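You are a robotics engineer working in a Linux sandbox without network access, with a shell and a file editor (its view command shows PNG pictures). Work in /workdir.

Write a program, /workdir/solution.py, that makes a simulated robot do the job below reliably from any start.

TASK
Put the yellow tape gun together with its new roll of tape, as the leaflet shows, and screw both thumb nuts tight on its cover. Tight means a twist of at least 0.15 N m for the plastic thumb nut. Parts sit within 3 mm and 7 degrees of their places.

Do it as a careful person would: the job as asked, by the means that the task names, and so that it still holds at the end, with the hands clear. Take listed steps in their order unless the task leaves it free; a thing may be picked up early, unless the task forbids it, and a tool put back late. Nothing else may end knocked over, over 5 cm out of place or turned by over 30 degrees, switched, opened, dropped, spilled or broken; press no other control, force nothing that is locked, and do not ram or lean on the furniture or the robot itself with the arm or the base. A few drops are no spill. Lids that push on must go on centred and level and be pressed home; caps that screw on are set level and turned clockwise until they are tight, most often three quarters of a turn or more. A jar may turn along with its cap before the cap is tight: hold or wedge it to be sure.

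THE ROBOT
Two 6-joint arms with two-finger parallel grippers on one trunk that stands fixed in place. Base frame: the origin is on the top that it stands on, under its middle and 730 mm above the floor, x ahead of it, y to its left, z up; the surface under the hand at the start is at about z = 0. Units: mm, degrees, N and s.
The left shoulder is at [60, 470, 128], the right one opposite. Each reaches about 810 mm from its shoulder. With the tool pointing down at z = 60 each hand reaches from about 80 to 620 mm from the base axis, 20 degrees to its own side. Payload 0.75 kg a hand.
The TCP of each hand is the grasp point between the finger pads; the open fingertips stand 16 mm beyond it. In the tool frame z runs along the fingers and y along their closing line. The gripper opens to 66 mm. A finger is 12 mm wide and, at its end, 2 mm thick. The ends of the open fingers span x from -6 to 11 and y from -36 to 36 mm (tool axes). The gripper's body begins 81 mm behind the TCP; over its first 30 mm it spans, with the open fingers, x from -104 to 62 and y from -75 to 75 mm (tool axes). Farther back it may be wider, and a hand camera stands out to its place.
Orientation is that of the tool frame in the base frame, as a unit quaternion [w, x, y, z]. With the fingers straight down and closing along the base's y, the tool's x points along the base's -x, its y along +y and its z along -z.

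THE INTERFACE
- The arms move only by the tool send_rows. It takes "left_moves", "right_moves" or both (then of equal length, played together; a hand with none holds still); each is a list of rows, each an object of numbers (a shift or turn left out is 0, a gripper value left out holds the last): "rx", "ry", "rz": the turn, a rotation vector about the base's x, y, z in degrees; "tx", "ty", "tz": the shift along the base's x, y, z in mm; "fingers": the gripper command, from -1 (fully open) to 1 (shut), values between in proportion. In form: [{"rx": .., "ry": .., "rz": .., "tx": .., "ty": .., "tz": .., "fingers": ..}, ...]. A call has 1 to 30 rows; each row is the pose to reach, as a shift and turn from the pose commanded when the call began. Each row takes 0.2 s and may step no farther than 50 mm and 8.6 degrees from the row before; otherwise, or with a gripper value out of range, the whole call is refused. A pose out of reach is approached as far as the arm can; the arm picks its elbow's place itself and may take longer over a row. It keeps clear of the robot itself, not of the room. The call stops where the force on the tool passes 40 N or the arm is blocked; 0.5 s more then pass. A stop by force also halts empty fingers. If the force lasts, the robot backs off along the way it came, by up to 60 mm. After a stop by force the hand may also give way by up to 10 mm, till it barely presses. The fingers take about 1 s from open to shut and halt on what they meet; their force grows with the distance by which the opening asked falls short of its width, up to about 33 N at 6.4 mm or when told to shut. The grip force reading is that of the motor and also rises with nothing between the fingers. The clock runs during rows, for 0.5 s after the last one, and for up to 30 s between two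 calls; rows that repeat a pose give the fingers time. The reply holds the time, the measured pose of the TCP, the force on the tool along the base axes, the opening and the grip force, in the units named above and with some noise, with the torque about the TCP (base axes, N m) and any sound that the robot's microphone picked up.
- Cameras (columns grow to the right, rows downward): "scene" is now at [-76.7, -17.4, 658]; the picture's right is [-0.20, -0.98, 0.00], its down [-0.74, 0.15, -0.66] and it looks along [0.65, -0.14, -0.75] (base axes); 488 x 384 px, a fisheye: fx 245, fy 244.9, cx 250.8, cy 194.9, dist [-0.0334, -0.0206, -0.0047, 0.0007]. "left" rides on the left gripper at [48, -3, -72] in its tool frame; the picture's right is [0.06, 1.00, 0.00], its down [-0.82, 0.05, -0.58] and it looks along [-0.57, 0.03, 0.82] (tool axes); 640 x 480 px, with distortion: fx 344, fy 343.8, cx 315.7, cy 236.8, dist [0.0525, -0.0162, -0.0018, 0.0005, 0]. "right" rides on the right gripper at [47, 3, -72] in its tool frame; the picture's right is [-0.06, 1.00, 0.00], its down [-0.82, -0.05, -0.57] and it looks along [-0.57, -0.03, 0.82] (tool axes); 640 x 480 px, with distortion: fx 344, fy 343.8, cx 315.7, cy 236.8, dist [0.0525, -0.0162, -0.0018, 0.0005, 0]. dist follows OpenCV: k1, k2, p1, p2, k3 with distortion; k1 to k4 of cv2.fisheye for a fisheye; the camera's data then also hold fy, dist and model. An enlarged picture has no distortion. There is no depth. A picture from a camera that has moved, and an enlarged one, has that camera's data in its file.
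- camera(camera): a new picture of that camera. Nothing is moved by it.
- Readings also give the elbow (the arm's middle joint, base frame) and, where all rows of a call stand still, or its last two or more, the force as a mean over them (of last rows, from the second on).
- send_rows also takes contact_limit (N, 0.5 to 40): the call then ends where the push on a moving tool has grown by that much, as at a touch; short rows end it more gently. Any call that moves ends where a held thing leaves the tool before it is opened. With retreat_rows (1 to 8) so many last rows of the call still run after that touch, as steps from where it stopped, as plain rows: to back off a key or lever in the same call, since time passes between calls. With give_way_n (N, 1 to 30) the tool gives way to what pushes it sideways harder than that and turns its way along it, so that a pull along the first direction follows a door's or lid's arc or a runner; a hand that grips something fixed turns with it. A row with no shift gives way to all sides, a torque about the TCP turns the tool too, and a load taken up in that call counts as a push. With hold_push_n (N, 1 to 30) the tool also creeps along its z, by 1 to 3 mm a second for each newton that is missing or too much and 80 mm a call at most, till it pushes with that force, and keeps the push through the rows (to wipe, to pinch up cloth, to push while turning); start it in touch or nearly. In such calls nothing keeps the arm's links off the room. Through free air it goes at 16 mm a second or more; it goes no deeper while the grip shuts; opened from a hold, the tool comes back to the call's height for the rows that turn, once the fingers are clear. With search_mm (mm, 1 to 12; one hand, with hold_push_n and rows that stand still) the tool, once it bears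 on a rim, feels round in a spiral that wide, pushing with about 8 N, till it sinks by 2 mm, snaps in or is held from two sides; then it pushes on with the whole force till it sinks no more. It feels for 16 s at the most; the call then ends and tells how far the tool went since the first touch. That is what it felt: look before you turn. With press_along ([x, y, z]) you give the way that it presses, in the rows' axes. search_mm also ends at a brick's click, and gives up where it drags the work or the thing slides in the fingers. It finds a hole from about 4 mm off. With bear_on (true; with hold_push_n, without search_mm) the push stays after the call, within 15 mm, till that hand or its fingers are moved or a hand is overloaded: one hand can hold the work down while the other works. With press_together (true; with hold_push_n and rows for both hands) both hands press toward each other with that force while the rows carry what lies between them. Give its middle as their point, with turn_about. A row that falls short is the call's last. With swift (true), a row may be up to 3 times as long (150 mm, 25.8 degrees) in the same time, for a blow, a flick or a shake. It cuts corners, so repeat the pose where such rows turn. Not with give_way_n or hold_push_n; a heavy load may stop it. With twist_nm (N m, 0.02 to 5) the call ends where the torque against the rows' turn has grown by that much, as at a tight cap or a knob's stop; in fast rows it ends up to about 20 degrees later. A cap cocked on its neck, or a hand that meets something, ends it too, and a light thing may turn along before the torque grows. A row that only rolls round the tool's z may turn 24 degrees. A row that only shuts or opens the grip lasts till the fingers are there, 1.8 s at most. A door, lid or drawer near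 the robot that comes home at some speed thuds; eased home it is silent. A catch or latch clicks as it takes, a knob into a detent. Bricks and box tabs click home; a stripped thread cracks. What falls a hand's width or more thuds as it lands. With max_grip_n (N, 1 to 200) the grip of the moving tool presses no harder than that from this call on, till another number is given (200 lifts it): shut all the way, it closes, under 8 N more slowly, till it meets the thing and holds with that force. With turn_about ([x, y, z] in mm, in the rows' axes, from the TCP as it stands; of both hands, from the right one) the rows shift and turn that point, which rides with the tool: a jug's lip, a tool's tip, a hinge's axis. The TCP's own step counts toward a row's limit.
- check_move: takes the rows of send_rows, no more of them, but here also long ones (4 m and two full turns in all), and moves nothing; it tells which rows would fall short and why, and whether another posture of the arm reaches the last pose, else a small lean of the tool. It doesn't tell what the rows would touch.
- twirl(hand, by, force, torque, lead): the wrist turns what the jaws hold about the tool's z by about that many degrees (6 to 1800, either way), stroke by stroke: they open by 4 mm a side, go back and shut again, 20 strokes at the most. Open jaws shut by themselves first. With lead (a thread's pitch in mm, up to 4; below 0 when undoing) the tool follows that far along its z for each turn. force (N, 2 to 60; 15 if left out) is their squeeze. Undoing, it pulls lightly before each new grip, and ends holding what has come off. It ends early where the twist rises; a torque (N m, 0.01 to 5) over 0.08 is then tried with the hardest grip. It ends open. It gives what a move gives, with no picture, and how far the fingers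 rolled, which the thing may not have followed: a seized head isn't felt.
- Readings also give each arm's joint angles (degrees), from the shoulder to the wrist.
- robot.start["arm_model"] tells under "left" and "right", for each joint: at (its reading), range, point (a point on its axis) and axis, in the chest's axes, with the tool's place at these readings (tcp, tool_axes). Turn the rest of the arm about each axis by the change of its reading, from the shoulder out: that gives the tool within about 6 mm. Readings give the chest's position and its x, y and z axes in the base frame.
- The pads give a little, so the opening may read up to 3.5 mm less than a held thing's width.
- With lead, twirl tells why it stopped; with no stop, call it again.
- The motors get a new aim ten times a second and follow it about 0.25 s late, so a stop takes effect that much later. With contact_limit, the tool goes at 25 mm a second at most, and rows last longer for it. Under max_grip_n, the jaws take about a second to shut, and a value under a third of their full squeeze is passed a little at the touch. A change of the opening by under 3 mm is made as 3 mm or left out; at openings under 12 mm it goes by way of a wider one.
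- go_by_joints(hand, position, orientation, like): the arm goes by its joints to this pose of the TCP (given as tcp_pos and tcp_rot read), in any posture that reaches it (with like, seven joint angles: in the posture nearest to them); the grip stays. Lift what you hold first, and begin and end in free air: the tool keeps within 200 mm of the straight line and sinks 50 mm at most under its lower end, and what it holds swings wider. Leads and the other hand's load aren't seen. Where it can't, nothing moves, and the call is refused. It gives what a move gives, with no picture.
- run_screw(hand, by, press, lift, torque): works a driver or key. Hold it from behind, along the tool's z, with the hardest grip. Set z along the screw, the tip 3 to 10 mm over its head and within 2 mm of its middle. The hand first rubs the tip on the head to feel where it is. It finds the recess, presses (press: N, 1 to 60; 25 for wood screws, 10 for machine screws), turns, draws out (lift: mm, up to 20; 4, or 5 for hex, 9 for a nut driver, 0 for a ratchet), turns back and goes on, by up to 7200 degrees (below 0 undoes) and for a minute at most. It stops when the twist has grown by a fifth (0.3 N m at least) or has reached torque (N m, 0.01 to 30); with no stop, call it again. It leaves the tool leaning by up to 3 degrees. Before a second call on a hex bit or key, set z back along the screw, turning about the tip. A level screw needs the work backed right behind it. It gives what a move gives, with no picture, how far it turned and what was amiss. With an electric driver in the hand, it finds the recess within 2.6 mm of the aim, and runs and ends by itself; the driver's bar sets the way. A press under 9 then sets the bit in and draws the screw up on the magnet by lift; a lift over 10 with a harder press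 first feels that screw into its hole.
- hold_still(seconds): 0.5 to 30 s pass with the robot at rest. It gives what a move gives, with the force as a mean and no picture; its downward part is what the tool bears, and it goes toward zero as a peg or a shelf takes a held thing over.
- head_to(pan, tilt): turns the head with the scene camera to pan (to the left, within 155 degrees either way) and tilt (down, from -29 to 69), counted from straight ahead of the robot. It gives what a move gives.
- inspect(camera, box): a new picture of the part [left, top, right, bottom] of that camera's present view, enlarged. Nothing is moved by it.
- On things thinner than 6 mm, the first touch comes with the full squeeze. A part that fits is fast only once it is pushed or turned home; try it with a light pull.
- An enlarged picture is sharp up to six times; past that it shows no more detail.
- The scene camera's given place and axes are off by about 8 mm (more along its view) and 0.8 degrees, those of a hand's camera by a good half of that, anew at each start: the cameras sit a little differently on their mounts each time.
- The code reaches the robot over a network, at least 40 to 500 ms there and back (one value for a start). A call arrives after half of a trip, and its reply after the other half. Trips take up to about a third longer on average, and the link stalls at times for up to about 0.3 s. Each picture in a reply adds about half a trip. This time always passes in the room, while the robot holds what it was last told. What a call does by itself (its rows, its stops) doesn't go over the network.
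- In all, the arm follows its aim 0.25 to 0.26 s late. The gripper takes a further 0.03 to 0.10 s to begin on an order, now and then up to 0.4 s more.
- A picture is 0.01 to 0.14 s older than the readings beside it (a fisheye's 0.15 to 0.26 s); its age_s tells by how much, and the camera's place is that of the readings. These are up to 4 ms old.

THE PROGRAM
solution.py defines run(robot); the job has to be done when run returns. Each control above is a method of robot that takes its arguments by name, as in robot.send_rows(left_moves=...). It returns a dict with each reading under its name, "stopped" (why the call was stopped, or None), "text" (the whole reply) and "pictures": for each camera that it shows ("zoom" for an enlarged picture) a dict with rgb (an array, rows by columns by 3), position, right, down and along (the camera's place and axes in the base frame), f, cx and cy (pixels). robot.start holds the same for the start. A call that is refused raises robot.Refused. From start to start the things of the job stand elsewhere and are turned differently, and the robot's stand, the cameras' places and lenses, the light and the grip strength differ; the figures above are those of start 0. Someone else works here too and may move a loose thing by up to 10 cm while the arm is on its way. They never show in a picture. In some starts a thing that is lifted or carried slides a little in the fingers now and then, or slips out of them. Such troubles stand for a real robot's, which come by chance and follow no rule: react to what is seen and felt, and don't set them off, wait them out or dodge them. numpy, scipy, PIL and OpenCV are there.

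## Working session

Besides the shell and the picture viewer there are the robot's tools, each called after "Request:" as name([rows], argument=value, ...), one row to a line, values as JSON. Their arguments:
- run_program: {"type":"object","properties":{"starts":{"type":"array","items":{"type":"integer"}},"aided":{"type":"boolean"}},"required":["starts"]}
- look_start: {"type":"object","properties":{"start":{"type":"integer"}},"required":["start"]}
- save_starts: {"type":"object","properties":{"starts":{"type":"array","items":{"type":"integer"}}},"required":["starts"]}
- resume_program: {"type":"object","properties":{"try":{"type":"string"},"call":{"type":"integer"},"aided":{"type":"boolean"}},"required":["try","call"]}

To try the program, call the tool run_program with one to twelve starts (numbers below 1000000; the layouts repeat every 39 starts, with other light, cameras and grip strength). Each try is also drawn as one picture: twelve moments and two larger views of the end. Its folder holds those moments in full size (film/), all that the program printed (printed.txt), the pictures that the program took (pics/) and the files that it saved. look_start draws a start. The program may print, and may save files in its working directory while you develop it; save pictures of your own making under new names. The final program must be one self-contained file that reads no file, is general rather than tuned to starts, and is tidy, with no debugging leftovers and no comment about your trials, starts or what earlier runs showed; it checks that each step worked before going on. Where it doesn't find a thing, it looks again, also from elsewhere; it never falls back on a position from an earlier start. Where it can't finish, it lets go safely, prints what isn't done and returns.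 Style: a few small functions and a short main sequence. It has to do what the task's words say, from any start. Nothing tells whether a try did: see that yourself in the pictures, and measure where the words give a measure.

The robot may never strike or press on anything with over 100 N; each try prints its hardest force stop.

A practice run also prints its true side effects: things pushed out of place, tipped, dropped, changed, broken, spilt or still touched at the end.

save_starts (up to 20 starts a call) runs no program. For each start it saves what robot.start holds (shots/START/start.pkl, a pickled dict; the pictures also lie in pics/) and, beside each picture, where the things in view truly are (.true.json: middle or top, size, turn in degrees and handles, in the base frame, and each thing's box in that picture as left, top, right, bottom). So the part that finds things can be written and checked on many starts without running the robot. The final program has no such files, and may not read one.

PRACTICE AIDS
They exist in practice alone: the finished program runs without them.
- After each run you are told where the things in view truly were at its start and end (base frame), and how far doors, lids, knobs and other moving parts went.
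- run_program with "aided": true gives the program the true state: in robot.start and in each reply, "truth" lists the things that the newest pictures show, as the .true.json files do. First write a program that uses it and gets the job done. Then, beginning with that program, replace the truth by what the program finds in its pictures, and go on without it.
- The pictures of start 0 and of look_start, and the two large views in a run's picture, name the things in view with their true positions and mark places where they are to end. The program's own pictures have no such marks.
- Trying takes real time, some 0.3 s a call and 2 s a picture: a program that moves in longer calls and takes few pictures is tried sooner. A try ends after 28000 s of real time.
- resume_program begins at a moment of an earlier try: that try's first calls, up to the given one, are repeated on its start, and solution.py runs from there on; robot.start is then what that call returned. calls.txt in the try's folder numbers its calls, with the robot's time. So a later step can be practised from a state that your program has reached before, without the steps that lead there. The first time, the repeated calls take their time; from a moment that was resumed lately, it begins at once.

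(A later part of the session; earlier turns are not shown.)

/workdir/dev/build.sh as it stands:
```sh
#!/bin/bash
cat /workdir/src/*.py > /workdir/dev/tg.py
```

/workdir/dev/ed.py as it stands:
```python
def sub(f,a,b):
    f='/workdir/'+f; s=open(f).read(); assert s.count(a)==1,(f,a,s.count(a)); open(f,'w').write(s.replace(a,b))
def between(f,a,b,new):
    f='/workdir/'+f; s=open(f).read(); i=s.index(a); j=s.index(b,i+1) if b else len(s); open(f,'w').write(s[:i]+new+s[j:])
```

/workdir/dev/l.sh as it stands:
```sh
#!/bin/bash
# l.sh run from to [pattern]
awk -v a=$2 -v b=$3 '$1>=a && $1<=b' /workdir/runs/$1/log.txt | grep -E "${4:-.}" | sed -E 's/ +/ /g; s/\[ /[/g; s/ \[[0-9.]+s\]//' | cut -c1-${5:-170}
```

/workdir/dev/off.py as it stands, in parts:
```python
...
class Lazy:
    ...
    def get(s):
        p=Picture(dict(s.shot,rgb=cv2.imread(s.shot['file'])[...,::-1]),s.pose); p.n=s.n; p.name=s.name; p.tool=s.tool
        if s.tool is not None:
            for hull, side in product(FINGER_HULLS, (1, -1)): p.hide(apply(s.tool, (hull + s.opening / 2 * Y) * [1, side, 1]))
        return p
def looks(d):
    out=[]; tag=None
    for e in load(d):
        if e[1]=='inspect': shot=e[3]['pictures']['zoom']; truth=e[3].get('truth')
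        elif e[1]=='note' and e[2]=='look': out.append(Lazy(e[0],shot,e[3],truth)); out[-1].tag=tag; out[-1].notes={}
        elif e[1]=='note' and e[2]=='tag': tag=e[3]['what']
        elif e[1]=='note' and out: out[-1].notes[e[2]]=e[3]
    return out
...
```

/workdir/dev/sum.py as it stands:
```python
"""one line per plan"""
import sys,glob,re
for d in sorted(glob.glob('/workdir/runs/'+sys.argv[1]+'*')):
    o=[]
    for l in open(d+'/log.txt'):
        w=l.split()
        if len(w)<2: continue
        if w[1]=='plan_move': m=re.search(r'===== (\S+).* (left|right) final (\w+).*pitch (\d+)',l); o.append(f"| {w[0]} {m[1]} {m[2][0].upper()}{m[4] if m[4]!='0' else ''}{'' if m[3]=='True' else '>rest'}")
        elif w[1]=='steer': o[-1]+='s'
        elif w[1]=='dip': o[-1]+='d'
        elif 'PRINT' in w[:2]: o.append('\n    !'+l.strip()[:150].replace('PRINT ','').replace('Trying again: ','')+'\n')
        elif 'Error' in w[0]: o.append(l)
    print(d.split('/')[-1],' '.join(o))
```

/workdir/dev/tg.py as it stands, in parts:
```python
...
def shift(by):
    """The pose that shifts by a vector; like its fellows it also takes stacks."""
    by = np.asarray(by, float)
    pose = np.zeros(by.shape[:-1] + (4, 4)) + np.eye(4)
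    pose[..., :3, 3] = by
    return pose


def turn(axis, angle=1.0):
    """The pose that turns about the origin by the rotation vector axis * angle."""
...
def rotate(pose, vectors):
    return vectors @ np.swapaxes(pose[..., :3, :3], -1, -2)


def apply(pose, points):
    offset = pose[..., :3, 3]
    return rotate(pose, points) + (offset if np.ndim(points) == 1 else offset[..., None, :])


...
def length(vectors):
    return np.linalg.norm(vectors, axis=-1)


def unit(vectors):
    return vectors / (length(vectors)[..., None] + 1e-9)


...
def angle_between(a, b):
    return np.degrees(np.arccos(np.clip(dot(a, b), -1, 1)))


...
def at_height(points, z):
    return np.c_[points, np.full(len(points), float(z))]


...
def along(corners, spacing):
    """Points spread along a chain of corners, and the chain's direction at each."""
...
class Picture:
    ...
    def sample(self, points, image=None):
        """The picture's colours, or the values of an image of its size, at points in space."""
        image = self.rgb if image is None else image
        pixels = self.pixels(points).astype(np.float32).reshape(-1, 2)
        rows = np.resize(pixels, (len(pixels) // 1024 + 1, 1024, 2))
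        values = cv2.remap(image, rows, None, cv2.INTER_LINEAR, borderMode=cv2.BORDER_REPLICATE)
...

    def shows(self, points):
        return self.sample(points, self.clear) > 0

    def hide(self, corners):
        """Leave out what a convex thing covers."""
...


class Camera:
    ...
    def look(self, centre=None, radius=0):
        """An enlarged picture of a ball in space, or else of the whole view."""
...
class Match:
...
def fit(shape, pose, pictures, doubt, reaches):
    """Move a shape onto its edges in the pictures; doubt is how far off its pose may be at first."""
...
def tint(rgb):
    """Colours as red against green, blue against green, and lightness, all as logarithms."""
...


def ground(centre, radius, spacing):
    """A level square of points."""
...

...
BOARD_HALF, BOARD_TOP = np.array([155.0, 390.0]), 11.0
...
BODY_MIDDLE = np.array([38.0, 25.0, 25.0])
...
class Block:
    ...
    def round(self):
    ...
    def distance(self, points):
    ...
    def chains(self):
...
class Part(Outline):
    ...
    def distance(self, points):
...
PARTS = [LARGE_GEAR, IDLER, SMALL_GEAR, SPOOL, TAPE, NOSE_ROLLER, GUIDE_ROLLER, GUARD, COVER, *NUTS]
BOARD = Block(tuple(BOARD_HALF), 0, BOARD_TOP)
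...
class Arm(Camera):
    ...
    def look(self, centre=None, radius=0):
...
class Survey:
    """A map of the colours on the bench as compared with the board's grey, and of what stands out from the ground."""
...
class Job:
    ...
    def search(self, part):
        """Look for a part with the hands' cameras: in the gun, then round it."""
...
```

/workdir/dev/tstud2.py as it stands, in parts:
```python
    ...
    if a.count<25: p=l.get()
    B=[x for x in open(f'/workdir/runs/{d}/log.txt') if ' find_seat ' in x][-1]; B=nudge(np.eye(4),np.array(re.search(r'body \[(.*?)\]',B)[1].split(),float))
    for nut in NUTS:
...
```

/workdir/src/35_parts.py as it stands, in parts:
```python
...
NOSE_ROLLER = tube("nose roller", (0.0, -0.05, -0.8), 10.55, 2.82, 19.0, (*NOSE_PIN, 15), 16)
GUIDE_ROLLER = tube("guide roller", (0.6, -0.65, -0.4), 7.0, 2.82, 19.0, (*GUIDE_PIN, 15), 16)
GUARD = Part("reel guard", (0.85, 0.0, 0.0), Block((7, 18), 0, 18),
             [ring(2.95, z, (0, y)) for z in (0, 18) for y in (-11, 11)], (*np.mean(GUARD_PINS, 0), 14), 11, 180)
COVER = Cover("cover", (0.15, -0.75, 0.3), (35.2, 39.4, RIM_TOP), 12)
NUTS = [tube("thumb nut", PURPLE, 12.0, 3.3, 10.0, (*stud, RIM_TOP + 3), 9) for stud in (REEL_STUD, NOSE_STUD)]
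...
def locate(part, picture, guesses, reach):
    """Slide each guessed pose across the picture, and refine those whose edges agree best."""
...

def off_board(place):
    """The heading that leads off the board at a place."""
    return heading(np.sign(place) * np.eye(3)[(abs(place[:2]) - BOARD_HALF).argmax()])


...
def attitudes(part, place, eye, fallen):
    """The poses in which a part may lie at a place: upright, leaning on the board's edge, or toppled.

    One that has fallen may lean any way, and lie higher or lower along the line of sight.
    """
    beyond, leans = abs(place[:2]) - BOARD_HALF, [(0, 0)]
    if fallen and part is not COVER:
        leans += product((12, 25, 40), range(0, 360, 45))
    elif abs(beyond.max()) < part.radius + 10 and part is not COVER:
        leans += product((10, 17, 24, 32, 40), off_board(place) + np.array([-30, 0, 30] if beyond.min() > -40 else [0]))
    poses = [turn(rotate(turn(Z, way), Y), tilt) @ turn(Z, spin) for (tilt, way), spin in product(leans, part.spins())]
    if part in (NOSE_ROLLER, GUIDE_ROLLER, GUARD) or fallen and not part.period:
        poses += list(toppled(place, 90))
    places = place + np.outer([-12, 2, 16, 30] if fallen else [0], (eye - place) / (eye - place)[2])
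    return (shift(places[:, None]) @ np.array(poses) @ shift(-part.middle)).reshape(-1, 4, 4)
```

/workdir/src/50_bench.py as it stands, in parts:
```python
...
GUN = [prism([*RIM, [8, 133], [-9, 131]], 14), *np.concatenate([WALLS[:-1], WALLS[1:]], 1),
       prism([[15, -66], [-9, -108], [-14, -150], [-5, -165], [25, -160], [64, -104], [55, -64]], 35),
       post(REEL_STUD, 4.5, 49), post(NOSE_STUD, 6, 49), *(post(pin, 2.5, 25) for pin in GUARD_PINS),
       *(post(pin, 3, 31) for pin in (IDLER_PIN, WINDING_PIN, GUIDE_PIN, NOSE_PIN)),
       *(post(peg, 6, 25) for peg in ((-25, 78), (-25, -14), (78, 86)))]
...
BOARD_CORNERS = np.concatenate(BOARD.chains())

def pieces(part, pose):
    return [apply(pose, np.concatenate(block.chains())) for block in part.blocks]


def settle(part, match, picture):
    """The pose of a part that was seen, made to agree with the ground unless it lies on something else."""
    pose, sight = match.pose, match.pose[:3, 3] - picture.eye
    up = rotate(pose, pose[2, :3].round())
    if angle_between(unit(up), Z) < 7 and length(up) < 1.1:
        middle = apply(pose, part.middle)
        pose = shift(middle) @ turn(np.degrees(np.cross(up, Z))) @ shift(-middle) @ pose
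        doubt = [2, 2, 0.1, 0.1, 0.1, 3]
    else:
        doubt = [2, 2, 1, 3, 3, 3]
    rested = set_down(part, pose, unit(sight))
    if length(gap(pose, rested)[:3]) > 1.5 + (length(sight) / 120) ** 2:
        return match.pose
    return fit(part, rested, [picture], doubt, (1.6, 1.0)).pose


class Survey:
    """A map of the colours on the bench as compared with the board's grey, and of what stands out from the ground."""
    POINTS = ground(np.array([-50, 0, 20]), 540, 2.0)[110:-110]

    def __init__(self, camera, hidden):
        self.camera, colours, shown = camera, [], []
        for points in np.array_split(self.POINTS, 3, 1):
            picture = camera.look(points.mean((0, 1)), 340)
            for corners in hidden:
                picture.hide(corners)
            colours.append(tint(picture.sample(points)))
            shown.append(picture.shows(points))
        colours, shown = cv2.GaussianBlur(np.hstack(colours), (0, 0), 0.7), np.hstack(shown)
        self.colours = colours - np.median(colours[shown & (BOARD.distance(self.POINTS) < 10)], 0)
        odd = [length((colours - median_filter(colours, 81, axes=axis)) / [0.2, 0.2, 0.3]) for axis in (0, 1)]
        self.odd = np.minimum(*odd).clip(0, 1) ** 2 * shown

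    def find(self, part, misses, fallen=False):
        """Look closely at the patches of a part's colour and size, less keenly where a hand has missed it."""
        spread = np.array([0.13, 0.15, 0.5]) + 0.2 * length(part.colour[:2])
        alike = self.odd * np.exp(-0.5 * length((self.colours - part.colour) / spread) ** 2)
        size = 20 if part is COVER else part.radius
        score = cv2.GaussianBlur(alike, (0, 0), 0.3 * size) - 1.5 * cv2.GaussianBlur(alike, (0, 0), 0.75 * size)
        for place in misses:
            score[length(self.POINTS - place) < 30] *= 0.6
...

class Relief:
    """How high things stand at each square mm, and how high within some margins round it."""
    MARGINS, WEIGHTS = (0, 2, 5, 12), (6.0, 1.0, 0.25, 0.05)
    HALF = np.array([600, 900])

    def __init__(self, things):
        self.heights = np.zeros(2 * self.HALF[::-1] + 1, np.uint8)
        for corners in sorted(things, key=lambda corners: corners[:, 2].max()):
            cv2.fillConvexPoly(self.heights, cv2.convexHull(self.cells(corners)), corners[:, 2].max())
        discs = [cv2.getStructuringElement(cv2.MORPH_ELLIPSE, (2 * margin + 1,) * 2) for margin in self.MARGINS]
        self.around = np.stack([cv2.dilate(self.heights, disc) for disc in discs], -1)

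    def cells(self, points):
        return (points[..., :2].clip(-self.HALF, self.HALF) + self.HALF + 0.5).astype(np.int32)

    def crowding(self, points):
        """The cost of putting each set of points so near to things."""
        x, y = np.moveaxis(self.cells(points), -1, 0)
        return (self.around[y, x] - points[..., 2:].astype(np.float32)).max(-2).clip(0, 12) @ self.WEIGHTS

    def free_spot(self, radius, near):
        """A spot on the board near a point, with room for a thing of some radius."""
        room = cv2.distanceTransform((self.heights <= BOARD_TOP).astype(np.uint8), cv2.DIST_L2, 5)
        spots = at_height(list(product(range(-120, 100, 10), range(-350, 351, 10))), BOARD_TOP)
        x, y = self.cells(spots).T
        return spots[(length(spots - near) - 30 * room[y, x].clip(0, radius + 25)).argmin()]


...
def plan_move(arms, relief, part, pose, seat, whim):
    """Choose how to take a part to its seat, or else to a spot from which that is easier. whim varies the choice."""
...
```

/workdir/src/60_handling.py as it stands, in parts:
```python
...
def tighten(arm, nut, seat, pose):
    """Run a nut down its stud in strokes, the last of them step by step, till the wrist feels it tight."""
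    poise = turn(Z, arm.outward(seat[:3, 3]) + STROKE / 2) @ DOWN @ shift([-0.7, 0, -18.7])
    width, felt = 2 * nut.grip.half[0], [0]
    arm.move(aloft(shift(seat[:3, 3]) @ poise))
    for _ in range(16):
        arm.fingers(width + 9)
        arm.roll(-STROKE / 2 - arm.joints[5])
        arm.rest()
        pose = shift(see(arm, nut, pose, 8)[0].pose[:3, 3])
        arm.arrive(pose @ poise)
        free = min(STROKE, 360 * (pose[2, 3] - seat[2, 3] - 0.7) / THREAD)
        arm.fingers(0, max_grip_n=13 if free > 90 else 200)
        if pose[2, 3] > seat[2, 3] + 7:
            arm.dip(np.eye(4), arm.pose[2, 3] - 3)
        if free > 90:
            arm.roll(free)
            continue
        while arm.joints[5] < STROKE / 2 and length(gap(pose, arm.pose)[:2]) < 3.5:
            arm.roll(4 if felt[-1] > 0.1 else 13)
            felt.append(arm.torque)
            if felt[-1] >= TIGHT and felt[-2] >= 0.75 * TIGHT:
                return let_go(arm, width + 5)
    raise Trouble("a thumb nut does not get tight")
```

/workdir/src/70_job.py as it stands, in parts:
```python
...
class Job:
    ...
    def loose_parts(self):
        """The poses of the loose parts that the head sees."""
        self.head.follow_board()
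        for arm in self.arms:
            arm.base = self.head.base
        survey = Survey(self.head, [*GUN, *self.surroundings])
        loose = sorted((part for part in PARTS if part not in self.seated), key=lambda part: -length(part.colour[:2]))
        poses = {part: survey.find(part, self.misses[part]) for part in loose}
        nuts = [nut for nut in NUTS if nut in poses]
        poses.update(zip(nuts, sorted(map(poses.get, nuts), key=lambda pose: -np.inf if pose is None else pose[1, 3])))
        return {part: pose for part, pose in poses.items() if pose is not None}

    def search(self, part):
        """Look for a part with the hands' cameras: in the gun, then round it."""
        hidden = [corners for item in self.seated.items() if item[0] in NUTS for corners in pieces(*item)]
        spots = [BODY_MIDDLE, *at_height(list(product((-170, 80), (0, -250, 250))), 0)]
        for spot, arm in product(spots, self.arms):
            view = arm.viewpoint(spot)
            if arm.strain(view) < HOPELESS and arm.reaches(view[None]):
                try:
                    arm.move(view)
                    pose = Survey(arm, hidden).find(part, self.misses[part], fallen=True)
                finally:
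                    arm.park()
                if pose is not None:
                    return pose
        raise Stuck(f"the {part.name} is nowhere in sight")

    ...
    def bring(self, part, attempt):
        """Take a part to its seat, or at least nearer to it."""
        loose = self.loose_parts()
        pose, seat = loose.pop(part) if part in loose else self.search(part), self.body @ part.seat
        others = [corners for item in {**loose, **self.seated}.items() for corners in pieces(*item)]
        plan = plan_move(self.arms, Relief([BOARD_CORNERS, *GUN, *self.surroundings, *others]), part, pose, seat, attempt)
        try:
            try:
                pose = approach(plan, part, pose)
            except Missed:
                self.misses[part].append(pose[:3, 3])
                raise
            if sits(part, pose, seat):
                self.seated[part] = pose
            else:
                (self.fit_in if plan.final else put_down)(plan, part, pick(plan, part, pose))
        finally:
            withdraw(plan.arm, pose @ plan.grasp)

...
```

View /workdir/dev/v.png

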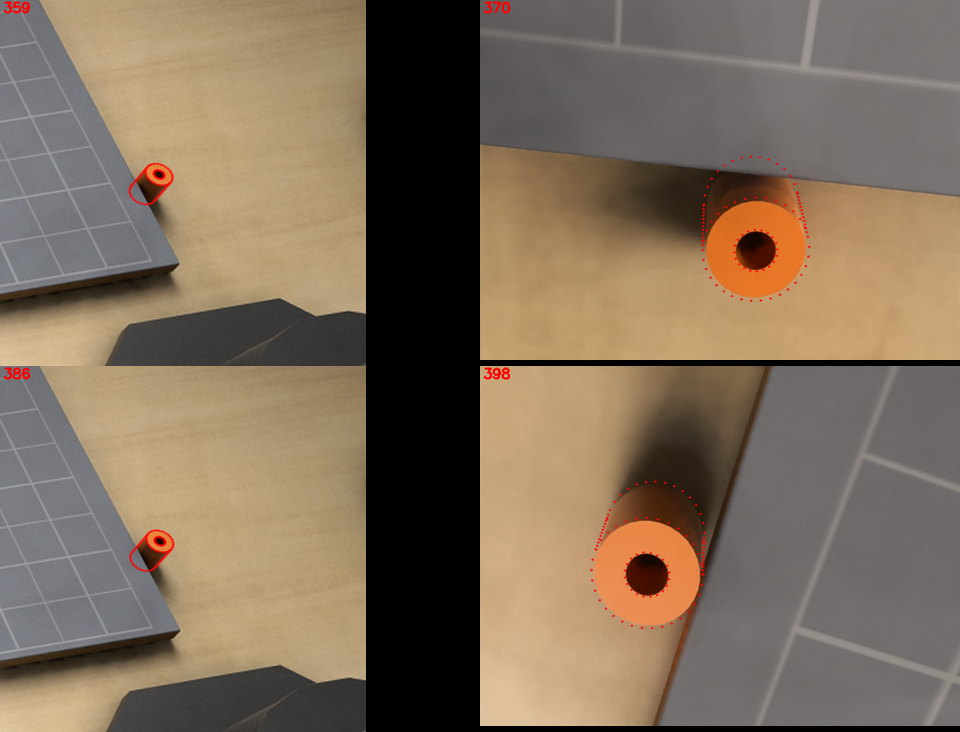

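```bash
cd /workdir; grep -n "set_down\|height_over_ground" src/*.py; cat > dev/tcol.py <<'E'
from off import *
import collections
R=collections.defaultdict(list)
for d in sorted(glob.glob('/workdir/runs/02[56]*')):
    sh={}
    for l in open(d+'/log.txt'):
        w=l.split()
        if len(w)>1 and w[1]=='locate': sh[int(w[0])]=float(w[w.index('share')+1])
    L=looks(d); grey={}; k=0; seen=collections.Counter()
    for i,l in enumerate(L):
        if 'match' in l.notes and i>3 and all('match' not in x.notes and x.name==l.name for x in L[i-3:i]) and L[i-3].n==l.n-3:
            c=[]
            for x,pts in zip(L[i-3:i],np.array_split(Survey.POINTS,3,1)):
                p=x.get(); pts=pts[::4,::4]; c.append(tint(p.sample(pts))[p.shows(pts)&(BOARD.distance(pts)<10)])
            g=np.median(np.concatenate(c),0); on=l.n-1
        if 'match' in l.notes and l.n==on+1:
            on=l.n; part=PARTS[l.notes['match']['part']]
            if sh[l.n]<.36: continue
            key=(part.name,l.name,tuple((l.notes['match']['pose'][:2,3]/15).round())); seen[key]+=1
            if seen[key]>1: continue
            p=l.get(); b=part.grip; P=np.concatenate([along(c,2)[0] for c in b.chains()]); P=P.mean(0)+.75*(P-P.mean(0))
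            col=tint(p.sample(apply(l.notes['match']['pose'],P)))-g
            spread = np.array([0.13, 0.15, 0.5]) + 0.2 * length(part.colour[:2])
            a=np.exp(-.5*length((col-part.colour)/spread)**2).mean()
            if l.name!='scene' or sh[l.n]<.55: print(d[-11:],l.n,l.name,part.name,l.notes['match']['pose'][:3,3].round(),sh[l.n],round(a,2))
            else: R[part.name].append((a,sh[l.n]))
for k,v in R.items(): v=np.array(v); print(k,len(v),np.sort(v[:,0])[:4],np.median(v[:,0]).round(2),'share',np.sort(v[:,1])[:3])
E
python3 dev/tcol.py
```

```text
src/35_parts.py:170:def height_over_ground(points):
src/35_parts.py:174:def set_down(part, pose, way=-Z):
src/35_parts.py:177:    return poses[(height_over_ground(apply(poses, part.bulk)).min(1) < 0.25).argmax()]
src/50_bench.py:36:    rested = set_down(part, pose, unit(sight))
025_start10 797 scene thumb nut [-363.  215.   18.] 0.37 0.05
026_start14 668 left thumb nut [ 35. -11.  41.] 0.9 0.69
026_start19 58 scene thumb nut [-169.  252.   12.] 0.36 0.45
026_start19 705 left thumb nut [108. -19.  14.] 0.6 0.05
026_start19 734 left thumb nut [220.   4.  31.] 0.67 0.03
026_start19 828 left thumb nut [233.  -0.  27.] 0.59 0.03
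026_start19 885 left thumb nut [ 191. -113.   53.] 0.51 0.02
026_start19 911 left thumb nut [ 299. -204.   14.] 0.5 0.0
026_start19 938 left thumb nut [ 231. -153.   37.] 0.49 0.02
026_start19 966 left thumb nut [ 284. -186.    5.] 0.46 0.02
026_start19 993 left thumb nut [242. -89.  45.] 0.4 0.04
026_start19 994 left thumb nut [ 292. -192.   14.] 0.37 0.1
guide roller 15 [0.26 0.27 0.35 0.46] 0.52 share [0.72 0.78 0.78]
reel guard 17 [0.46 0.5  0.5  0.53] 0.65 share [0.8  0.84 0.93]
cover 14 [0.16 0.31 0.32 0.41] 0.51 share [0.69 0.71 0.72]
take-up spool 15 [0.29 0.3  0.43 0.44] 0.59 share [0.59 0.78 0.84]
idler gear 13 [0.53 0.63 0.7  0.7 ] 0.74 share [0.73 0.8  0.82]
thumb nut 27 [0.54 0.59 0.62 0.68] 0.84 share [0.69 0.78 0.8 ]
tape roll 14 [0.23 0.55 0.58 0.65] 0.71 share [0.87 0.9  0.92]
large gear 13 [0.71 0.74 0.75 0.75] 0.78 share [0.79 0.81 0.82]
small gear 14 [0.59 0.59 0.65 0.66] 0.75 share [0.79 0.81 0.82]
nose roller 14 [0.61 0.61 0.61 0.65] 0.71 share [0.91 0.95 0.95]
```

```bash
cd /workdir; python3 - <<'E'
import sys; sys.path.insert(0,'dev')
from ed import *
between('src/35_parts.py','def height_over_ground','def off_board','')
sub('src/35_parts.py','''    if part in (NOSE_ROLLER, GUIDE_ROLLER, GUARD) or fallen and not part.period:''','''    if part is GUARD or not part.period:''')
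sub('src/35_parts.py','(10, 17, 24, 32, 40)','(10, 17, 24, 32, 40, 52, 66)')
between('src/50_bench.py','def settle(','class Relief','''def settle(part, match, picture):
    """The pose of a part that was seen, slid along the line of sight to the ground unless it lies on the gun."""
    pose, sight, doubt = match.pose, match.pose[:3, 3] - picture.eye, [2, 2, 1, 3, 3, 3]
    up, middle, feet = rotate(pose, pose[2, :3].round()), apply(pose, part.middle), apply(pose, part.bulk)
    if angle_between(unit(up), Z) < 7 and length(up) < 1.1:
        pose = shift(middle) @ turn(np.degrees(np.cross(up, Z))) @ shift(-middle) @ pose
        feet, doubt = at_height([middle[:2]], apply(pose, part.bulk)[:, 2].min()), [2, 2, 0.1, 0.1, 0.1, 3]
    slides = np.arange(-50, 90, 0.5)[:, None, None] * unit(sight)
    heights = np.minimum((feet + slides)[..., 2], BOARD.distance(feet + slides)).min(1)
    slide = slides[(heights < 0.25).argmax(), 0]
    if length(slide) > (length(sight) / 120) ** 2 + (1.5 if length(middle - BODY_MIDDLE) < 110 else 12):
        return match.pose
    return fit(part, shift(slide) @ pose, [picture], doubt, (1.6, 1.0)).pose


class Survey:
    """A map of the colours on the bench, and of what stands out from the ground."""
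    POINTS = ground(np.array([-50, 0, 20]), 540, 2.0)[110:-110]

    def __init__(self, camera, hidden):
        self.camera, colours, shown = camera, [], []
        for points in np.array_split(self.POINTS, 3, 1):
            picture = camera.look(points.mean((0, 1)), 340)
            for corners in hidden:
                picture.hide(corners)
            colours.append(tint(picture.sample(points)))
            shown.append(picture.shows(points))
        colours, shown = cv2.GaussianBlur(np.hstack(colours), (0, 0), 0.7), np.hstack(shown)
        self.colours, self.grey = colours, np.median(colours[shown & (BOARD.distance(self.POINTS) < 10)], 0)
        odd = [length((colours - median_filter(colours, 81, axes=axis)) / [0.2, 0.2, 0.3]) for axis in (0, 1)]
        self.odd = np.minimum(*odd).clip(0, 1) ** 2 * shown

    def likeness(self, part, colours):
        """How like a part's colour some others are, judged against the board's grey."""
        spread = np.array([0.13, 0.15, 0.5]) + 0.2 * length(part.colour[:2])
        return np.exp(-0.5 * length((colours - self.grey - part.colour) / spread) ** 2)

    def find(self, part, misses, fallen=False):
        """Look closely at the patches of a part's colour and size, less keenly where a hand has missed it."""
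        alike, size = self.odd * self.likeness(part, self.colours), 20 if part is COVER else part.radius
        score = cv2.GaussianBlur(alike, (0, 0), 0.3 * size) - 1.5 * cv2.GaussianBlur(alike, (0, 0), 0.75 * size)
        score[fallen & (self.POINTS[..., 0] > BOARD_HALF[0])] = 0
        for place in misses:
            score[length(self.POINTS - place) < 30] *= 0.6
        for _ in range(6):
            place = self.POINTS.reshape(-1, 3)[score.argmax()]
            picture = self.camera.look(place, part.radius + 35)
            match = locate(part, picture, attitudes(part, place, picture.eye, fallen), 8 + 0.5 * size)
            inside = picture.sample(apply(match.pose, 0.75 * part.points + 0.25 * part.middle))
            if match.share > (0.42 if self.likeness(part, tint(inside)).mean() > 0.1 else 0.66):
                self.odd[length(self.POINTS - apply(match.pose, part.middle)) < size + 8] = 0
                return settle(part, match, picture)
            score[length(self.POINTS - place) < size + 5] = 0
        return None


''')
sub('src/50_bench.py','.max(-2).clip(0, 12) @ self.WEIGHTS','.max(-2).clip(0, self.CAPS) @ self.WEIGHTS')
sub('src/50_bench.py','MARGINS, WEIGHTS = (0, 2, 5, 12), (6.0, 1.0, 0.25, 0.05)','MARGINS, WEIGHTS, CAPS = (0, 2, 5, 12), (6.0, 1.0, 0.25, 0.05), (40, 12, 12, 12)')
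sub('src/60_handling.py','seat[2, 3] - 0.7)','seat[2, 3] - 1.5)')
sub('src/70_job.py','survey = Survey(self.head, [*GUN, *self.surroundings])','survey = Survey(self.head, [*GUN, *self.surroundings, *pieces(self.seated)])')
sub('src/70_job.py','''        hidden = [corners for item in self.seated.items() if item[0] in NUTS for corners in pieces(*item)]
''','''        hidden = pieces({nut: self.seated[nut] for nut in NUTS if nut in self.seated})
''')
sub('src/70_job.py','''        others = [corners for item in {**loose, **self.seated}.items() for corners in pieces(*item)]
        plan = plan_move(self.arms, Relief([BOARD_CORNERS, *GUN, *self.surroundings, *others]), part, pose, seat, attempt)
''','''        relief = Relief([BOARD_CORNERS, *GUN, *self.surroundings, *pieces(self.seated), *pieces(loose)])
        plan = plan_move(self.arms, relief, part, pose, seat, attempt)
''')
between('src/50_bench.py','def pieces(','def settle(','''def pieces(poses):
    return [apply(pose, np.concatenate(block.chains())) for part, pose in poses.items() for block in part.blocks]


''')
E
bash dev/build.sh; ls -t dev/*.py | head -30; grep -l plan_move dev/*.py
```

```text
dev/tg.py
dev/tcol.py
dev/t.py
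dev/pv.py
dev/drv.py
dev/tstud2.py
dev/tstud.py
dev/tbody2.py
dev/tbody.py
dev/shares.py
dev/troute.py
dev/ed.py
dev/sag.py
dev/chk.py
dev/sum.py
dev/main.py
dev/q.py
dev/c1.py
dev/g1.py
dev/n2.py
dev/n1.py
dev/s3.py
dev/s2.py
dev/s1.py
dev/l2.py
dev/t2.py
dev/tiles.py
dev/m3.py
dev/m2.py
dev/m1.py
dev/drv.py
dev/sum.py
dev/tg.py
```

```bash
cd /workdir; cat > dev/treg.py <<'E'
from off import *
import collections,re
n=0;t=time.time()
for d in sorted(glob.glob('/workdir/runs/'+sys.argv[1]+'*')):
    old={}
    for l in open(d+'/log.txt'):
        w=l.split()
        if len(w)>1 and w[1]=='settle': old[int(w[0])]=np.array(re.search(r'\[(.*?)\]',l)[1].split(),float),float(w[-2])
    seen=set()
    for l in looks(d):
        if l.n not in old: continue
        part=PARTS[l.notes['match']['part']]; pose=l.notes['match']['pose']; key=(part.name,l.name,tuple((pose[:2,3]/25).round()))
        if key in seen: continue
        seen.add(key); p=l.get(); n+=1
        if l.name=='scene':
            c=apply(pose,part.middle); c=c+(c-p.eye)*(20-c[2])/(c-p.eye)[2]+[2,-2,0]
            m=locate(part,p,attitudes(part,c,p.eye,False),8+.5*(20 if part is COVER else part.radius))
        else: m=Match(pose,1,1,None)
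        s=settle(part,m,p); tl=angle_between(s[:3,2],Z)
        if length(s[:3,3]-old[l.n][0])>2.5 or abs(tl-old[l.n][1])>5: print(d[-11:],l.n,l.name,part.name,old[l.n][0].round(),old[l.n][1],'->',s[:3,3].round(),round(tl),round(m.share,2))
print(n,time.time()-t)
E
python3 dev/treg.py 02[56]
```

```text
025_start10 328 right nose roller [-99. 169.  20.] 90.2 -> [-102.  170.   21.] 90 1
025_start29 299 right nose roller [-163. -153.    9.] 90.3 -> [-167. -153.   10.] 90 1
025_start32 350 left nose roller [-165.  187.    9.] 90.2 -> [-168.  186.   11.] 90 1
026_start11 52 scene guide roller [-166.   78.   -0.] 0.0 -> [-162.   79.    7.] 23 0.84
026_start19 482 scene thumb nut [-161.  253.    8.] 22.6 -> [-161.  255.   12.] 90 0.86
/026_start2 370 right guide roller [-104. -394.   11.] 0.0 -> [-104. -398.   -0.] 0 1
302 26.308337688446045
```

```bash
cd /workdir; for a in "025_start10 315 345" "025_start29 285 325" "025_start32 338 370"; do dev/l.sh $a "(locate|settle|in_hand) nose" 150 | head -6; done
```

```text
320 locate nose roller [-98.85 169.19 18.31] tilt 90.4 share 0.96 108 from guess
320 settle nose roller [-100.7 169.12 21.75] 90.0
328 locate nose roller [-99.04 169.41 20.48] tilt 90.2 share 0.93 101 from guess [1.66 0.28 -1.27 -0.02 -0.14 0.02]
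328 settle nose roller [-99.04 169.41 20.48] 90.2
340 locate nose roller [-0.34 118.95 70.5 ] tilt 0.3 share 0.95 71 from guess [0.05 -0.06 0.97 0.32 -0.29 0.01]
340 in_hand nose roller [-4.19 0.06 22.64] change [0.42 0.06 -0.48 0.1 0.24 0.06] open 18.9
292 locate nose roller [-166.36 -151.33 15.22] tilt 90.0 share 0.96 107 from guess
292 settle nose roller [-164.41 -152.97 10.39] 90.0
299 locate nose roller [-163.34 -153. 9.45] tilt 90.3 share 0.9 98 from guess [1.06 -0.03 -0.94 -0.05 -0.25 -0.01]
299 settle nose roller [-163.34 -153. 9.45] 90.3
311 locate nose roller [3.86 119.94 71.12] tilt 0.8 share 0.96 76 from guess [-0. -0.1 0.57 0.18 -0.41 0. ]
311 in_hand nose roller [-3.62 0.06 24.32] change [0.2 0.07 -0.31 -0.02 0.33 -0.02] open 20.0
342 locate nose roller [-167.53 185.33 16. ] tilt 90.2 share 0.96 107 from guess
342 settle nose roller [-165.35 186.23 10.51] 90.0
350 locate nose roller [-164.84 186.56 9.24] tilt 90.2 share 0.93 101 from guess [0.5 0.33 -1.26 0.1 -0.16 0.14]
350 settle nose roller [-164.84 186.56 9.24] 90.2
361 locate nose roller [0.29 120.82 70.84] tilt 0.6 share 0.97 78 from guess [0.37 -0.13 0.05 -0.15 -0.47 -0.01]
361 in_hand nose roller [-4.01 0.3 23.14] change [0.22 0.29 0.12 -0.22 0.29 -0.21] open 18.7
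```

```bash
cd /workdir; python3 - <<'E'
import sys; sys.path.insert(0,'dev')
from ed import *
sub('src/50_bench.py','''    if length(slide) > (length(sight) / 120) ** 2 + (1.5 if length(middle - BODY_MIDDLE) < 110 else 12):
''','''    plain = length(middle - BODY_MIDDLE) > 110 and angle_between(unit(sight), -Z) < 45
    if length(slide) > (12 if plain else 1.5) + (length(sight) / 120) ** 2:
''')
E
bash dev/build.sh
```

```text
(no output)
```

Request:
run_program(starts=[58,17,26,41,6,7,8,12])

```text
start 58: the program ran to its end; ended at 1863 s after 1091 calls; force stops 0; side effects: none; picture: runs/027_start58/film.png
truly, at the start (base frame, mm): large reel gear middle [259.0, -209.0, 22.0], turned -21.0 degrees; idler gear middle [223.0, -427.0, 19.0], turned 172.0 degrees; small winding gear middle [356.0, -302.0, 22.0], turned -13.0 degrees; adhesive tape roll middle [465.0, -417.0, 17.0], turned 163.0 degrees; take-up spool middle [462.0, -259.0, 18.0], turned 156.0 degrees; nose roller middle [202.0, -35.0, 21.0], turned 47.0 degrees; reel guard middle [205.0, 136.0, 20.0], turned -33.0 degrees; tape gun cover middle [386.0, 303.0, 19.0], turned 114.0 degrees; plastic thumb nut middle [195.0, 61.0, 16.0], turned -35.0 degrees; grey project board middle [345.0, -30.0, 13.0], turned -90.0 degrees; tape gun body middle [386.0, -42.0, 30.0], turned -90.0 degrees; tape gun leaflet middle [615.0, -32.0, 133.0], turned -90.0 degrees; white tray middle [230.0, -630.0, 14.0], turned -90.0 degrees
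truly, at the end (base frame, mm): large reel gear middle [380.0, -44.0, 26.0], turned 49.0 degrees; idler gear middle [362.0, -5.0, 26.0], turned -17.0 degrees; adhesive tape roll middle [380.0, -45.0, 27.0], turned 159.0 degrees; nose roller middle [347.0, 92.0, 25.0], turned -90.0 degrees; reel guard middle [427.0, -26.0, 23.0], turned -90.0 degrees; tape gun cover middle [386.0, 2.0, 45.0], turned -90.0 degrees; plastic thumb nut middle [375.0, 60.0, 45.0], turned 135.0 degrees; white tray middle [230.0, -630.0, 14.0], turned -90.0 degrees; wooden stamp middle [290.0, 720.0, 11.0], turned -82.0 degrees; paint pot middle [60.0, -640.0, 24.0], turned -90.0 degrees

start 17: the program ran to its end; ended at 1208 s after 736 calls; force stops 0; side effects: none; picture: runs/027_start17/film.png
truly, at the start (base frame, mm): large reel gear middle [230.0, -445.0, 22.0], turned 123.0 degrees; idler gear middle [168.0, -131.0, 11.0], turned -41.0 degrees; small winding gear middle [318.0, -538.0, 16.0], turned -162.0 degrees; adhesive tape roll middle [396.0, -480.0, 17.0], turned -136.0 degrees; take-up spool middle [382.0, -362.0, 18.0], turned 38.0 degrees; nose roller middle [167.0, 58.0, 10.0], turned -79.0 degrees; reel guard middle [173.0, -260.0, 9.0], turned 100.0 degrees; tape gun cover middle [379.0, 175.0, 19.0], turned 72.0 degrees; plastic thumb nut middle [249.0, 240.0, 16.0], turned -158.0 degrees; wooden stamp middle [290.0, 620.0, 11.0], turned -82.0 degrees; tape gun body middle [386.0, -142.0, 30.0], turned -90.0 degrees; box leaflet middle [518.0, 780.0, 133.0], turned -90.0 degrees; grey project board middle [345.0, -130.0, 13.0], turned -90.0 degrees; tape gun leaflet middle [610.0, -130.0, 133.0], turned -90.0 degrees
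truly, at the end (base frame, mm): idler gear middle [363.0, -106.0, 26.0], turned 102.0 degrees; small winding gear middle [387.0, -83.0, 26.0], turned -19.0 degrees; adhesive tape roll middle [380.0, -145.0, 27.0], turned 74.0 degrees; take-up spool middle [387.0, -83.0, 28.0], turned 41.0 degrees; guide roller middle [346.0, -67.0, 25.0], turned 50.0 degrees; reel guard middle [428.0, -129.0, 23.0], turned 89.0 degrees; tape gun cover middle [388.0, -101.0, 45.0], turned -91.0 degrees; plastic thumb nut middle [376.0, -41.0, 45.0], turned 62.0 degrees; wooden stamp middle [290.0, 620.0, 11.0], turned -82.0 degrees; white tray middle [230.0, -730.0, 14.0], turned -90.0 degrees; tape gun body middle [387.0, -143.0, 30.0], turned -91.0 degrees; box leaflet middle [518.0, 780.0, 133.0], turned -90.0 degrees; grey project board middle [345.0, -130.0, 13.0], turned -90.0 degrees

start 26: the program ran to its end; ended at 1226 s after 928 calls; force stops 0; side effects: none; picture: runs/027_start26/film.png
truly, at the start (base frame, mm): large reel gear middle [168.0, -364.0, 17.0], turned -105.0 degrees; idler gear middle [198.0, 8.0, 22.0], turned -166.0 degrees; small winding gear middle [301.0, -381.0, 22.0], turned 69.0 degrees; adhesive tape roll middle [398.0, -383.0, 17.0], turned 79.0 degrees; take-up spool middle [493.0, -291.0, 18.0], turned 179.0 degrees; nose roller middle [264.0, 216.0, 21.0], turned -36.0 degrees; reel guard middle [261.0, 262.0, 20.0], turned -165.0 degrees; tape gun cover middle [391.0, 240.0, 19.0], turned -90.0 degrees; plastic thumb nut middle [259.0, 81.0, 16.0], turned -87.0 degrees; grey project board middle [345.0, -30.0, 13.0], turned -90.0 degrees; tape gun body middle [386.0, -42.0, 30.0], turned -90.0 degrees;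 tape gun leaflet middle [616.0, -47.0, 133.0], turned -90.0 degrees
truly, at the end (base frame, mm): idler gear middle [361.0, -4.0, 26.0], turned -171.0 degrees; adhesive tape roll middle [380.0, -44.0, 27.0], turned -66.0 degrees; nose roller middle [346.0, 93.0, 25.0], turned -115.0 degrees; reel guard middle [427.0, -26.0, 23.0], turned -90.0 degrees; tape gun cover middle [386.0, 3.0, 45.0], turned -90.0 degrees; plastic thumb nut middle [374.0, 61.0, 45.0], turned 78.0 degrees; white tray middle [230.0, -630.0, 14.0], turned -90.0 degrees; wooden stamp middle [290.0, 720.0, 11.0], turned -82.0 degrees; paint pot middle [60.0, -640.0, 24.0], turned -90.0 degrees

start 41: the program ran to its end; ended at 1102 s after 763 calls; force stops 0; side effects: none; picture: runs/027_start41/film.png
truly, at the start (base frame, mm): large reel gear middle [227.0, -399.0, 22.0], turned 122.0 degrees; idler gear middle [290.0, -222.0, 22.0], turned -180.0 degrees; small winding gear middle [313.0, -488.0, 16.0], turned -156.0 degrees; adhesive tape roll middle [441.0, -341.0, 17.0], turned -124.0 degrees; take-up spool middle [441.0, -463.0, 18.0], turned -119.0 degrees; nose roller middle [200.0, -177.0, 21.0], turned 171.0 degrees; reel guard middle [223.0, -261.0, 20.0], turned 134.0 degrees; tape gun cover middle [345.0, 268.0, 19.0], turned 75.0 degrees; plastic thumb nut middle [210.0, 273.0, 16.0], turned 0.0 degrees; plastic thumb nut middle [80.0, 68.0, 5.0], turned -147.0 degrees; tape gun body middle [386.0, -92.0, 30.0], turned -90.0 degrees; wooden stamp middle [290.0, 670.0, 11.0], turned -82.0 degrees; grey project board middle [345.0, -80.0, 13.0], turned -90.0 degrees; box leaflet middle [518.0, 830.0, 133.0], turned -90.0 degrees; tape gun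 leaflet middle [610.0, -80.0, 133.0], turned -90.0 degrees
truly, at the end (base frame, mm): idler gear middle [361.0, -53.0, 26.0], turned 43.0 degrees; adhesive tape roll middle [380.0, -93.0, 27.0], turned 75.0 degrees; nose roller middle [345.0, 43.0, 25.0], turned 88.0 degrees; reel guard middle [427.0, -75.0, 23.0], turned -90.0 degrees; tape gun cover middle [386.0, -48.0, 45.0], turned -90.0 degrees; plastic thumb nut middle [374.0, 11.0, 45.0], turned -102.0 degrees; wooden stamp middle [290.0, 670.0, 11.0], turned -82.0 degrees; white tray middle [230.0, -680.0, 14.0], turned -90.0 degrees; paint pot middle [60.0, -690.0, 24.0], turned -90.0 degrees; box leaflet middle [518.0, 830.0, 133.0], turned -90.0 degrees; tape gun body middle [386.0, -90.0, 30.0], turned -90.0 degrees

start 6: the program ran to its end; ended at 1010 s after 745 calls; force stops 0; side effects: none; picture: runs/027_start6/film.png
truly, at the start (base frame, mm): large reel gear middle [169.0, -317.0, 17.0], turned -121.0 degrees; idler gear middle [291.0, -437.0, 22.0], turned 115.0 degrees; small winding gear middle [436.0, -504.0, 22.0], turned -40.0 degrees; adhesive tape roll middle [441.0, -426.0, 17.0], turned -143.0 degrees; take-up spool middle [342.0, -367.0, 18.0], turned -52.0 degrees; guide roller middle [226.0, -446.0, 21.0], turned -53.0 degrees; nose roller middle [156.0, 84.0, 10.0], turned -96.0 degrees; reel guard middle [259.0, -339.0, 20.0], turned -28.0 degrees; tape gun cover middle [391.0, 140.0, 19.0], turned -90.0 degrees; plastic thumb nut middle [252.0, -202.0, 16.0], turned -154.0 degrees; plastic thumb nut middle [247.0, 222.0, 16.0], turned 146.0 degrees; wooden stamp middle [290.0, 620.0, 11.0], turned -82.0 degrees; box leaflet middle [519.0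, 780.0, 133.0], turned -90.0 degrees; tape gun body middle [386.0, -142.0, 30.0], turned -90.0 degrees; grey project board middle [345.0, -130.0, 13.0], turned -90.0 degrees; tape gun leaflet middle [614.0, -187.0, 133.0], turned -91.0 degrees
truly, at the end (base frame, mm): idler gear middle [361.0, -106.0, 26.0], turned 162.0 degrees; small winding gear middle [385.0, -83.0, 26.0], turned -44.0 degrees; adhesive tape roll middle [380.0, -145.0, 27.0], turned 63.0 degrees; take-up spool middle [386.0, -83.0, 28.0], turned -119.0 degrees; guide roller middle [344.0, -67.0, 25.0], turned -83.0 degrees; reel guard middle [427.0, -128.0, 23.0], turned 90.0 degrees; tape gun cover middle [386.0, -100.0, 45.0], turned -91.0 degrees; plastic thumb nut middle [374.0, -42.0, 45.0], turned 35.0 degrees; wooden stamp middle [290.0, 620.0, 11.0], turned -82.0 degrees; white tray middle [230.0, -730.0, 14.0], turned -90.0 degrees; tape gun body middle [385.0, -143.0, 30.0], turned -90.0 degrees; box leaflet middle [519.0, 780.0, 133.0], turned -90.0 degrees; grey project board middle [345.0, -130.0, 13.0], turned -90.0 degrees; tape gun leaflet middle [614.0, -187.0, 133.0], turned -91.0 degrees

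start 7: the program ran to its end; ended at 1086 s after 793 calls; force stops 0; side effects: none; picture: runs/027_start7/film.png
truly, at the start (base frame, mm): large reel gear middle [245.0, -351.0, 22.0], turned 109.0 degrees; idler gear middle [199.0, -242.0, 22.0], turned -107.0 degrees; small winding gear middle [489.0, -351.0, 22.0], turned -104.0 degrees; adhesive tape roll middle [422.0, -458.0, 17.0], turned -58.0 degrees; take-up spool middle [351.0, -324.0, 18.0], turned 137.0 degrees; nose roller middle [268.0, -216.0, 21.0], turned -2.0 degrees; reel guard middle [206.0, 34.0, 20.0], turned -18.0 degrees; tape gun cover middle [393.0, 274.0, 19.0], turned 58.0 degrees; plastic thumb nut middle [106.0, 205.0, 5.0], turned 4.0 degrees; plastic thumb nut middle [164.0, -54.0, 5.0], turned 115.0 degrees; grey project board middle [345.0, -80.0, 13.0], turned -90.0 degrees; tape gun body middle [386.0, -92.0, 30.0], turned -90.0 degrees; tape gun leaflet middle [615.0, -75.0, 133.0], turned -91.0 degrees
truly, at the end (base frame, mm): idler gear middle [361.0, -54.0, 26.0], turned 106.0 degrees; adhesive tape roll middle [380.0, -92.0, 27.0], turned 109.0 degrees; nose roller middle [345.0, 43.0, 25.0], turned -66.0 degrees; reel guard middle [427.0, -75.0, 23.0], turned -90.0 degrees; tape gun cover middle [386.0, -48.0, 45.0], turned -90.0 degrees; plastic thumb nut middle [373.0, 11.0, 45.0], turned -81.0 degrees; wooden stamp middle [290.0, 670.0, 11.0], turned -82.0 degrees; white tray middle [230.0, -680.0, 14.0], turned -90.0 degrees; paint pot middle [60.0, -690.0, 24.0], turned -90.0 degrees; tape gun body middle [386.0, -90.0, 30.0], turned -90.0 degrees; box leaflet middle [519.0, 830.0, 133.0], turned -90.0 degrees

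start 8: the program ran to its end; ended at 1062 s after 748 calls; force stops 0; side effects: none; picture: runs/027_start8/film.png
truly, at the start (base frame, mm): large reel gear middle [212.0, -107.0, 22.0], turned -177.0 degrees; idler gear middle [233.0, -225.0, 22.0], turned -74.0 degrees; small winding gear middle [409.0, -354.0, 22.0], turned 106.0 degrees; adhesive tape roll middle [507.0, -446.0, 15.0], turned -20.0 degrees; take-up spool middle [490.0, -340.0, 18.0], turned -14.0 degrees; nose roller middle [207.0, 197.0, 21.0], turned 68.0 degrees; reel guard middle [201.0, -32.0, 20.0], turned -34.0 degrees; tape gun cover middle [391.0, 190.0, 19.0], turned -90.0 degrees; plastic thumb nut middle [258.0, 170.0, 16.0], turned 113.0 degrees; plastic thumb nut middle [273.0, 43.0, 16.0], turned 173.0 degrees; grey project board middle [345.0, -80.0, 13.0], turned -90.0 degrees; tape gun body middle [386.0, -92.0, 30.0], turned -90.0 degrees; tape gun leaflet middle [617.0, -96.0, 133.0], turned -90.0 degrees
truly, at the end (base frame, mm): adhesive tape roll middle [380.0, -92.0, 27.0], turned -155.0 degrees; nose roller middle [345.0, 43.0, 25.0], turned -7.0 degrees; reel guard middle [427.0, -74.0, 23.0], turned -90.0 degrees; tape gun cover middle [386.0, -47.0, 45.0], turned -90.0 degrees; plastic thumb nut middle [373.0, 11.0, 45.0], turned 94.0 degrees; wooden stamp middle [290.0, 670.0, 11.0], turned -82.0 degrees; white tray middle [230.0, -680.0, 14.0], turned -90.0 degrees; paint pot middle [60.0, -690.0, 24.0], turned -90.0 degrees; tape gun body middle [385.0, -90.0, 30.0], turned -90.0 degrees; box leaflet middle [519.0, 830.0, 133.0], turned -90.0 degrees

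start 12: the program ran to its end; ended at 1075 s after 771 calls; force stops 0; side effects: none; picture: runs/027_start12/film.png
truly, at the start (base frame, mm): large reel gear middle [210.0, -463.0, 22.0], turned 51.0 degrees; idler gear middle [202.0, -356.0, 22.0], turned 149.0 degrees; small winding gear middle [391.0, -481.0, 17.0], turned 39.0 degrees; adhesive tape roll middle [510.0, -418.0, 14.0], turned -152.0 degrees; take-up spool middle [293.0, -73.0, 18.0], turned 163.0 degrees; reel guard middle [246.0, -230.0, 20.0], turned -32.0 degrees; tape gun cover middle [366.0, 269.0, 19.0], turned 110.0 degrees; plastic thumb nut middle [268.0, 39.0, 16.0], turned -8.0 degrees; plastic thumb nut middle [227.0, 239.0, 16.0], turned 86.0 degrees; grey project board middle [345.0, -80.0, 13.0], turned -90.0 degrees; tape gun body middle [386.0, -92.0, 30.0], turned -90.0 degrees; tape gun leaflet middle [610.0, -80.0, 133.0], turned -90.0 degrees
truly, at the end (base frame, mm): idler gear middle [361.0, -54.0, 26.0], turned 166.0 degrees; adhesive tape roll middle [379.0, -93.0, 27.0], turned -107.0 degrees; nose roller middle [345.0, 43.0, 25.0], turned 135.0 degrees; reel guard middle [427.0, -75.0, 23.0], turned 89.0 degrees; tape gun cover middle [386.0, -48.0, 45.0], turned -90.0 degrees; plastic thumb nut middle [373.0, 11.0, 45.0], turned -125.0 degrees; wooden stamp middle [290.0, 670.0, 11.0], turned -82.0 degrees; white tray middle [230.0, -680.0, 14.0], turned -90.0 degrees; paint pot middle [60.0, -690.0, 24.0], turned -90.0 degrees; box leaflet middle [518.0, 830.0, 133.0], turned -90.0 degrees; tape gun body middle [386.0, -90.0, 30.0], turned -90.0 degrees
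```

```bash
cd /workdir; python3 dev/sum.py 027
```

```text
027_start12 | 75 large Rssd | 124 idler Rssdd | 174 small R15ssd | 226 take-up R15ssd | 269 tape Rssd | 315 nose R15ssd | 358 guide Lssd | 396 reel R28ssd | 434 cover L15ssd | 476 thumb Rssdsssdddssssss | 630 thumb L15ssddssdsdsssss 
    !771 The tape gun is put together and both thumb nuts are tight.

027_start17 | 64 large Rssd | 109 idler Rssd | 154 small Rssd | 199 take-up Rssd | 245 tape Rssd | 286 nose Rssd | 327 guide Rssd | 367 reel R15ssd | 407 cover L28dssd | 446 thumb Rssdsssssssss | 584 thumb L15ssdsssssssss 
    !736 The tape gun is put together and both thumb nuts are tight.

027_start26 | 67 large R28ssd | 120 idler R15ssd | 171 small R15ssdd | 219 take-up R15ssdd | 269 tape Rssd | 311 nose Lssd | 353 guide R39ssd | 392 reel L28ssdd | 437 cover L15ssd | 474 thumb R15ssdsssssssss | 612 thumb L51ssddsddsddsddsddsddsdd 
    !706 the thumb nut does not go onto its pin.
 | 715 thumb L51ssddsddsddsddsddsdddssssdsdssss 
    !928 The tape gun is put together and both thumb nuts are tight.

027_start41 | 65 large Rssd | 111 idler Rssd | 158 small R15ssddsdd | 213 take-up Rssd | 258 tape R 
    !265 the tape roll is not where it should be.
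 | 280 tape Rssd | 323 nose R15ssd | 364 guide Rssd | 403 reel R28ssd | 442 cover L28ssd | 481 thumb R15ssdsssdsdsdsss | 618 thumb L15ssddssssdddsssss 
    !763 The tape gun is put together and both thumb nuts are tight.

027_start58 | 64 large Rssdd | 118 idler R15ssdd | 166 small R15ssd | 213 take-up R15 
    !220 the take-up spool is not where it should be.
 | 236 take-up R15ssdd | 283 tape Rssd | 324 nose Ldssd | 372 guide R51>rests | 408 guide Lssd | 448 reel L28ssdd | 489 cover L15ssd | 531 thumb Rssddsssdsssssds | 669 thumb L51ssddsddsddsddsddsddsdd 
    !763 the thumb nut does not go onto its pin.
 | 772 thumb L51ssddsddsddsddsddsddsdd 
    !876 the thumb nut does not go onto its pin.
 | 885 thumb L51ssddsddsddsddsddsddssssssssdds 
    !1091 The tape gun is put together and both thumb nuts are tight.

027_start6 | 64 large Rssd | 110 idler R 
    !117 the idler gear is not where it should be.
 | 135 idler Rssd | 179 small Rssd | 226 take-up Rssd | 269 tape Rssd | 313 nose R15ssd | 369 guide Rssd | 407 reel R28ssd | 444 cover L28ssd | 482 thumb Rssddsssssssss | 607 thumb L15ssdsdsssdsssss 
    !745 The tape gun is put together and both thumb nuts are tight.

027_start7 | 64 large Rssd | 111 idler R 
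    !118 the idler gear is not where it should be.
 | 136 idler Rssd | 182 small Rssd | 227 take-up Rssd | 272 tape Rssd | 316 nose R15ssd | 365 guide R15ssd | 409 reel R28ssdd | 453 cover L15ssd | 494 thumb Rssdsssssssss | 635 thumb L15ssdddsssdssssss 
    !793 The tape gun is put together and both thumb nuts are tight.

027_start8 | 64 large Rssd | 108 idler Rssd | 155 small Rssdd | 200 take-up R15ssd | 246 tape Rssd | 287 nose Lssd | 328 guide Rssdd | 377 reel R28ssd | 416 cover L28ssd | 462 thumb R15dssdsssssdssdss | 603 thumb L15ssdssssssssds 
    !748 The tape gun is put together and both thumb nuts are tight.
```

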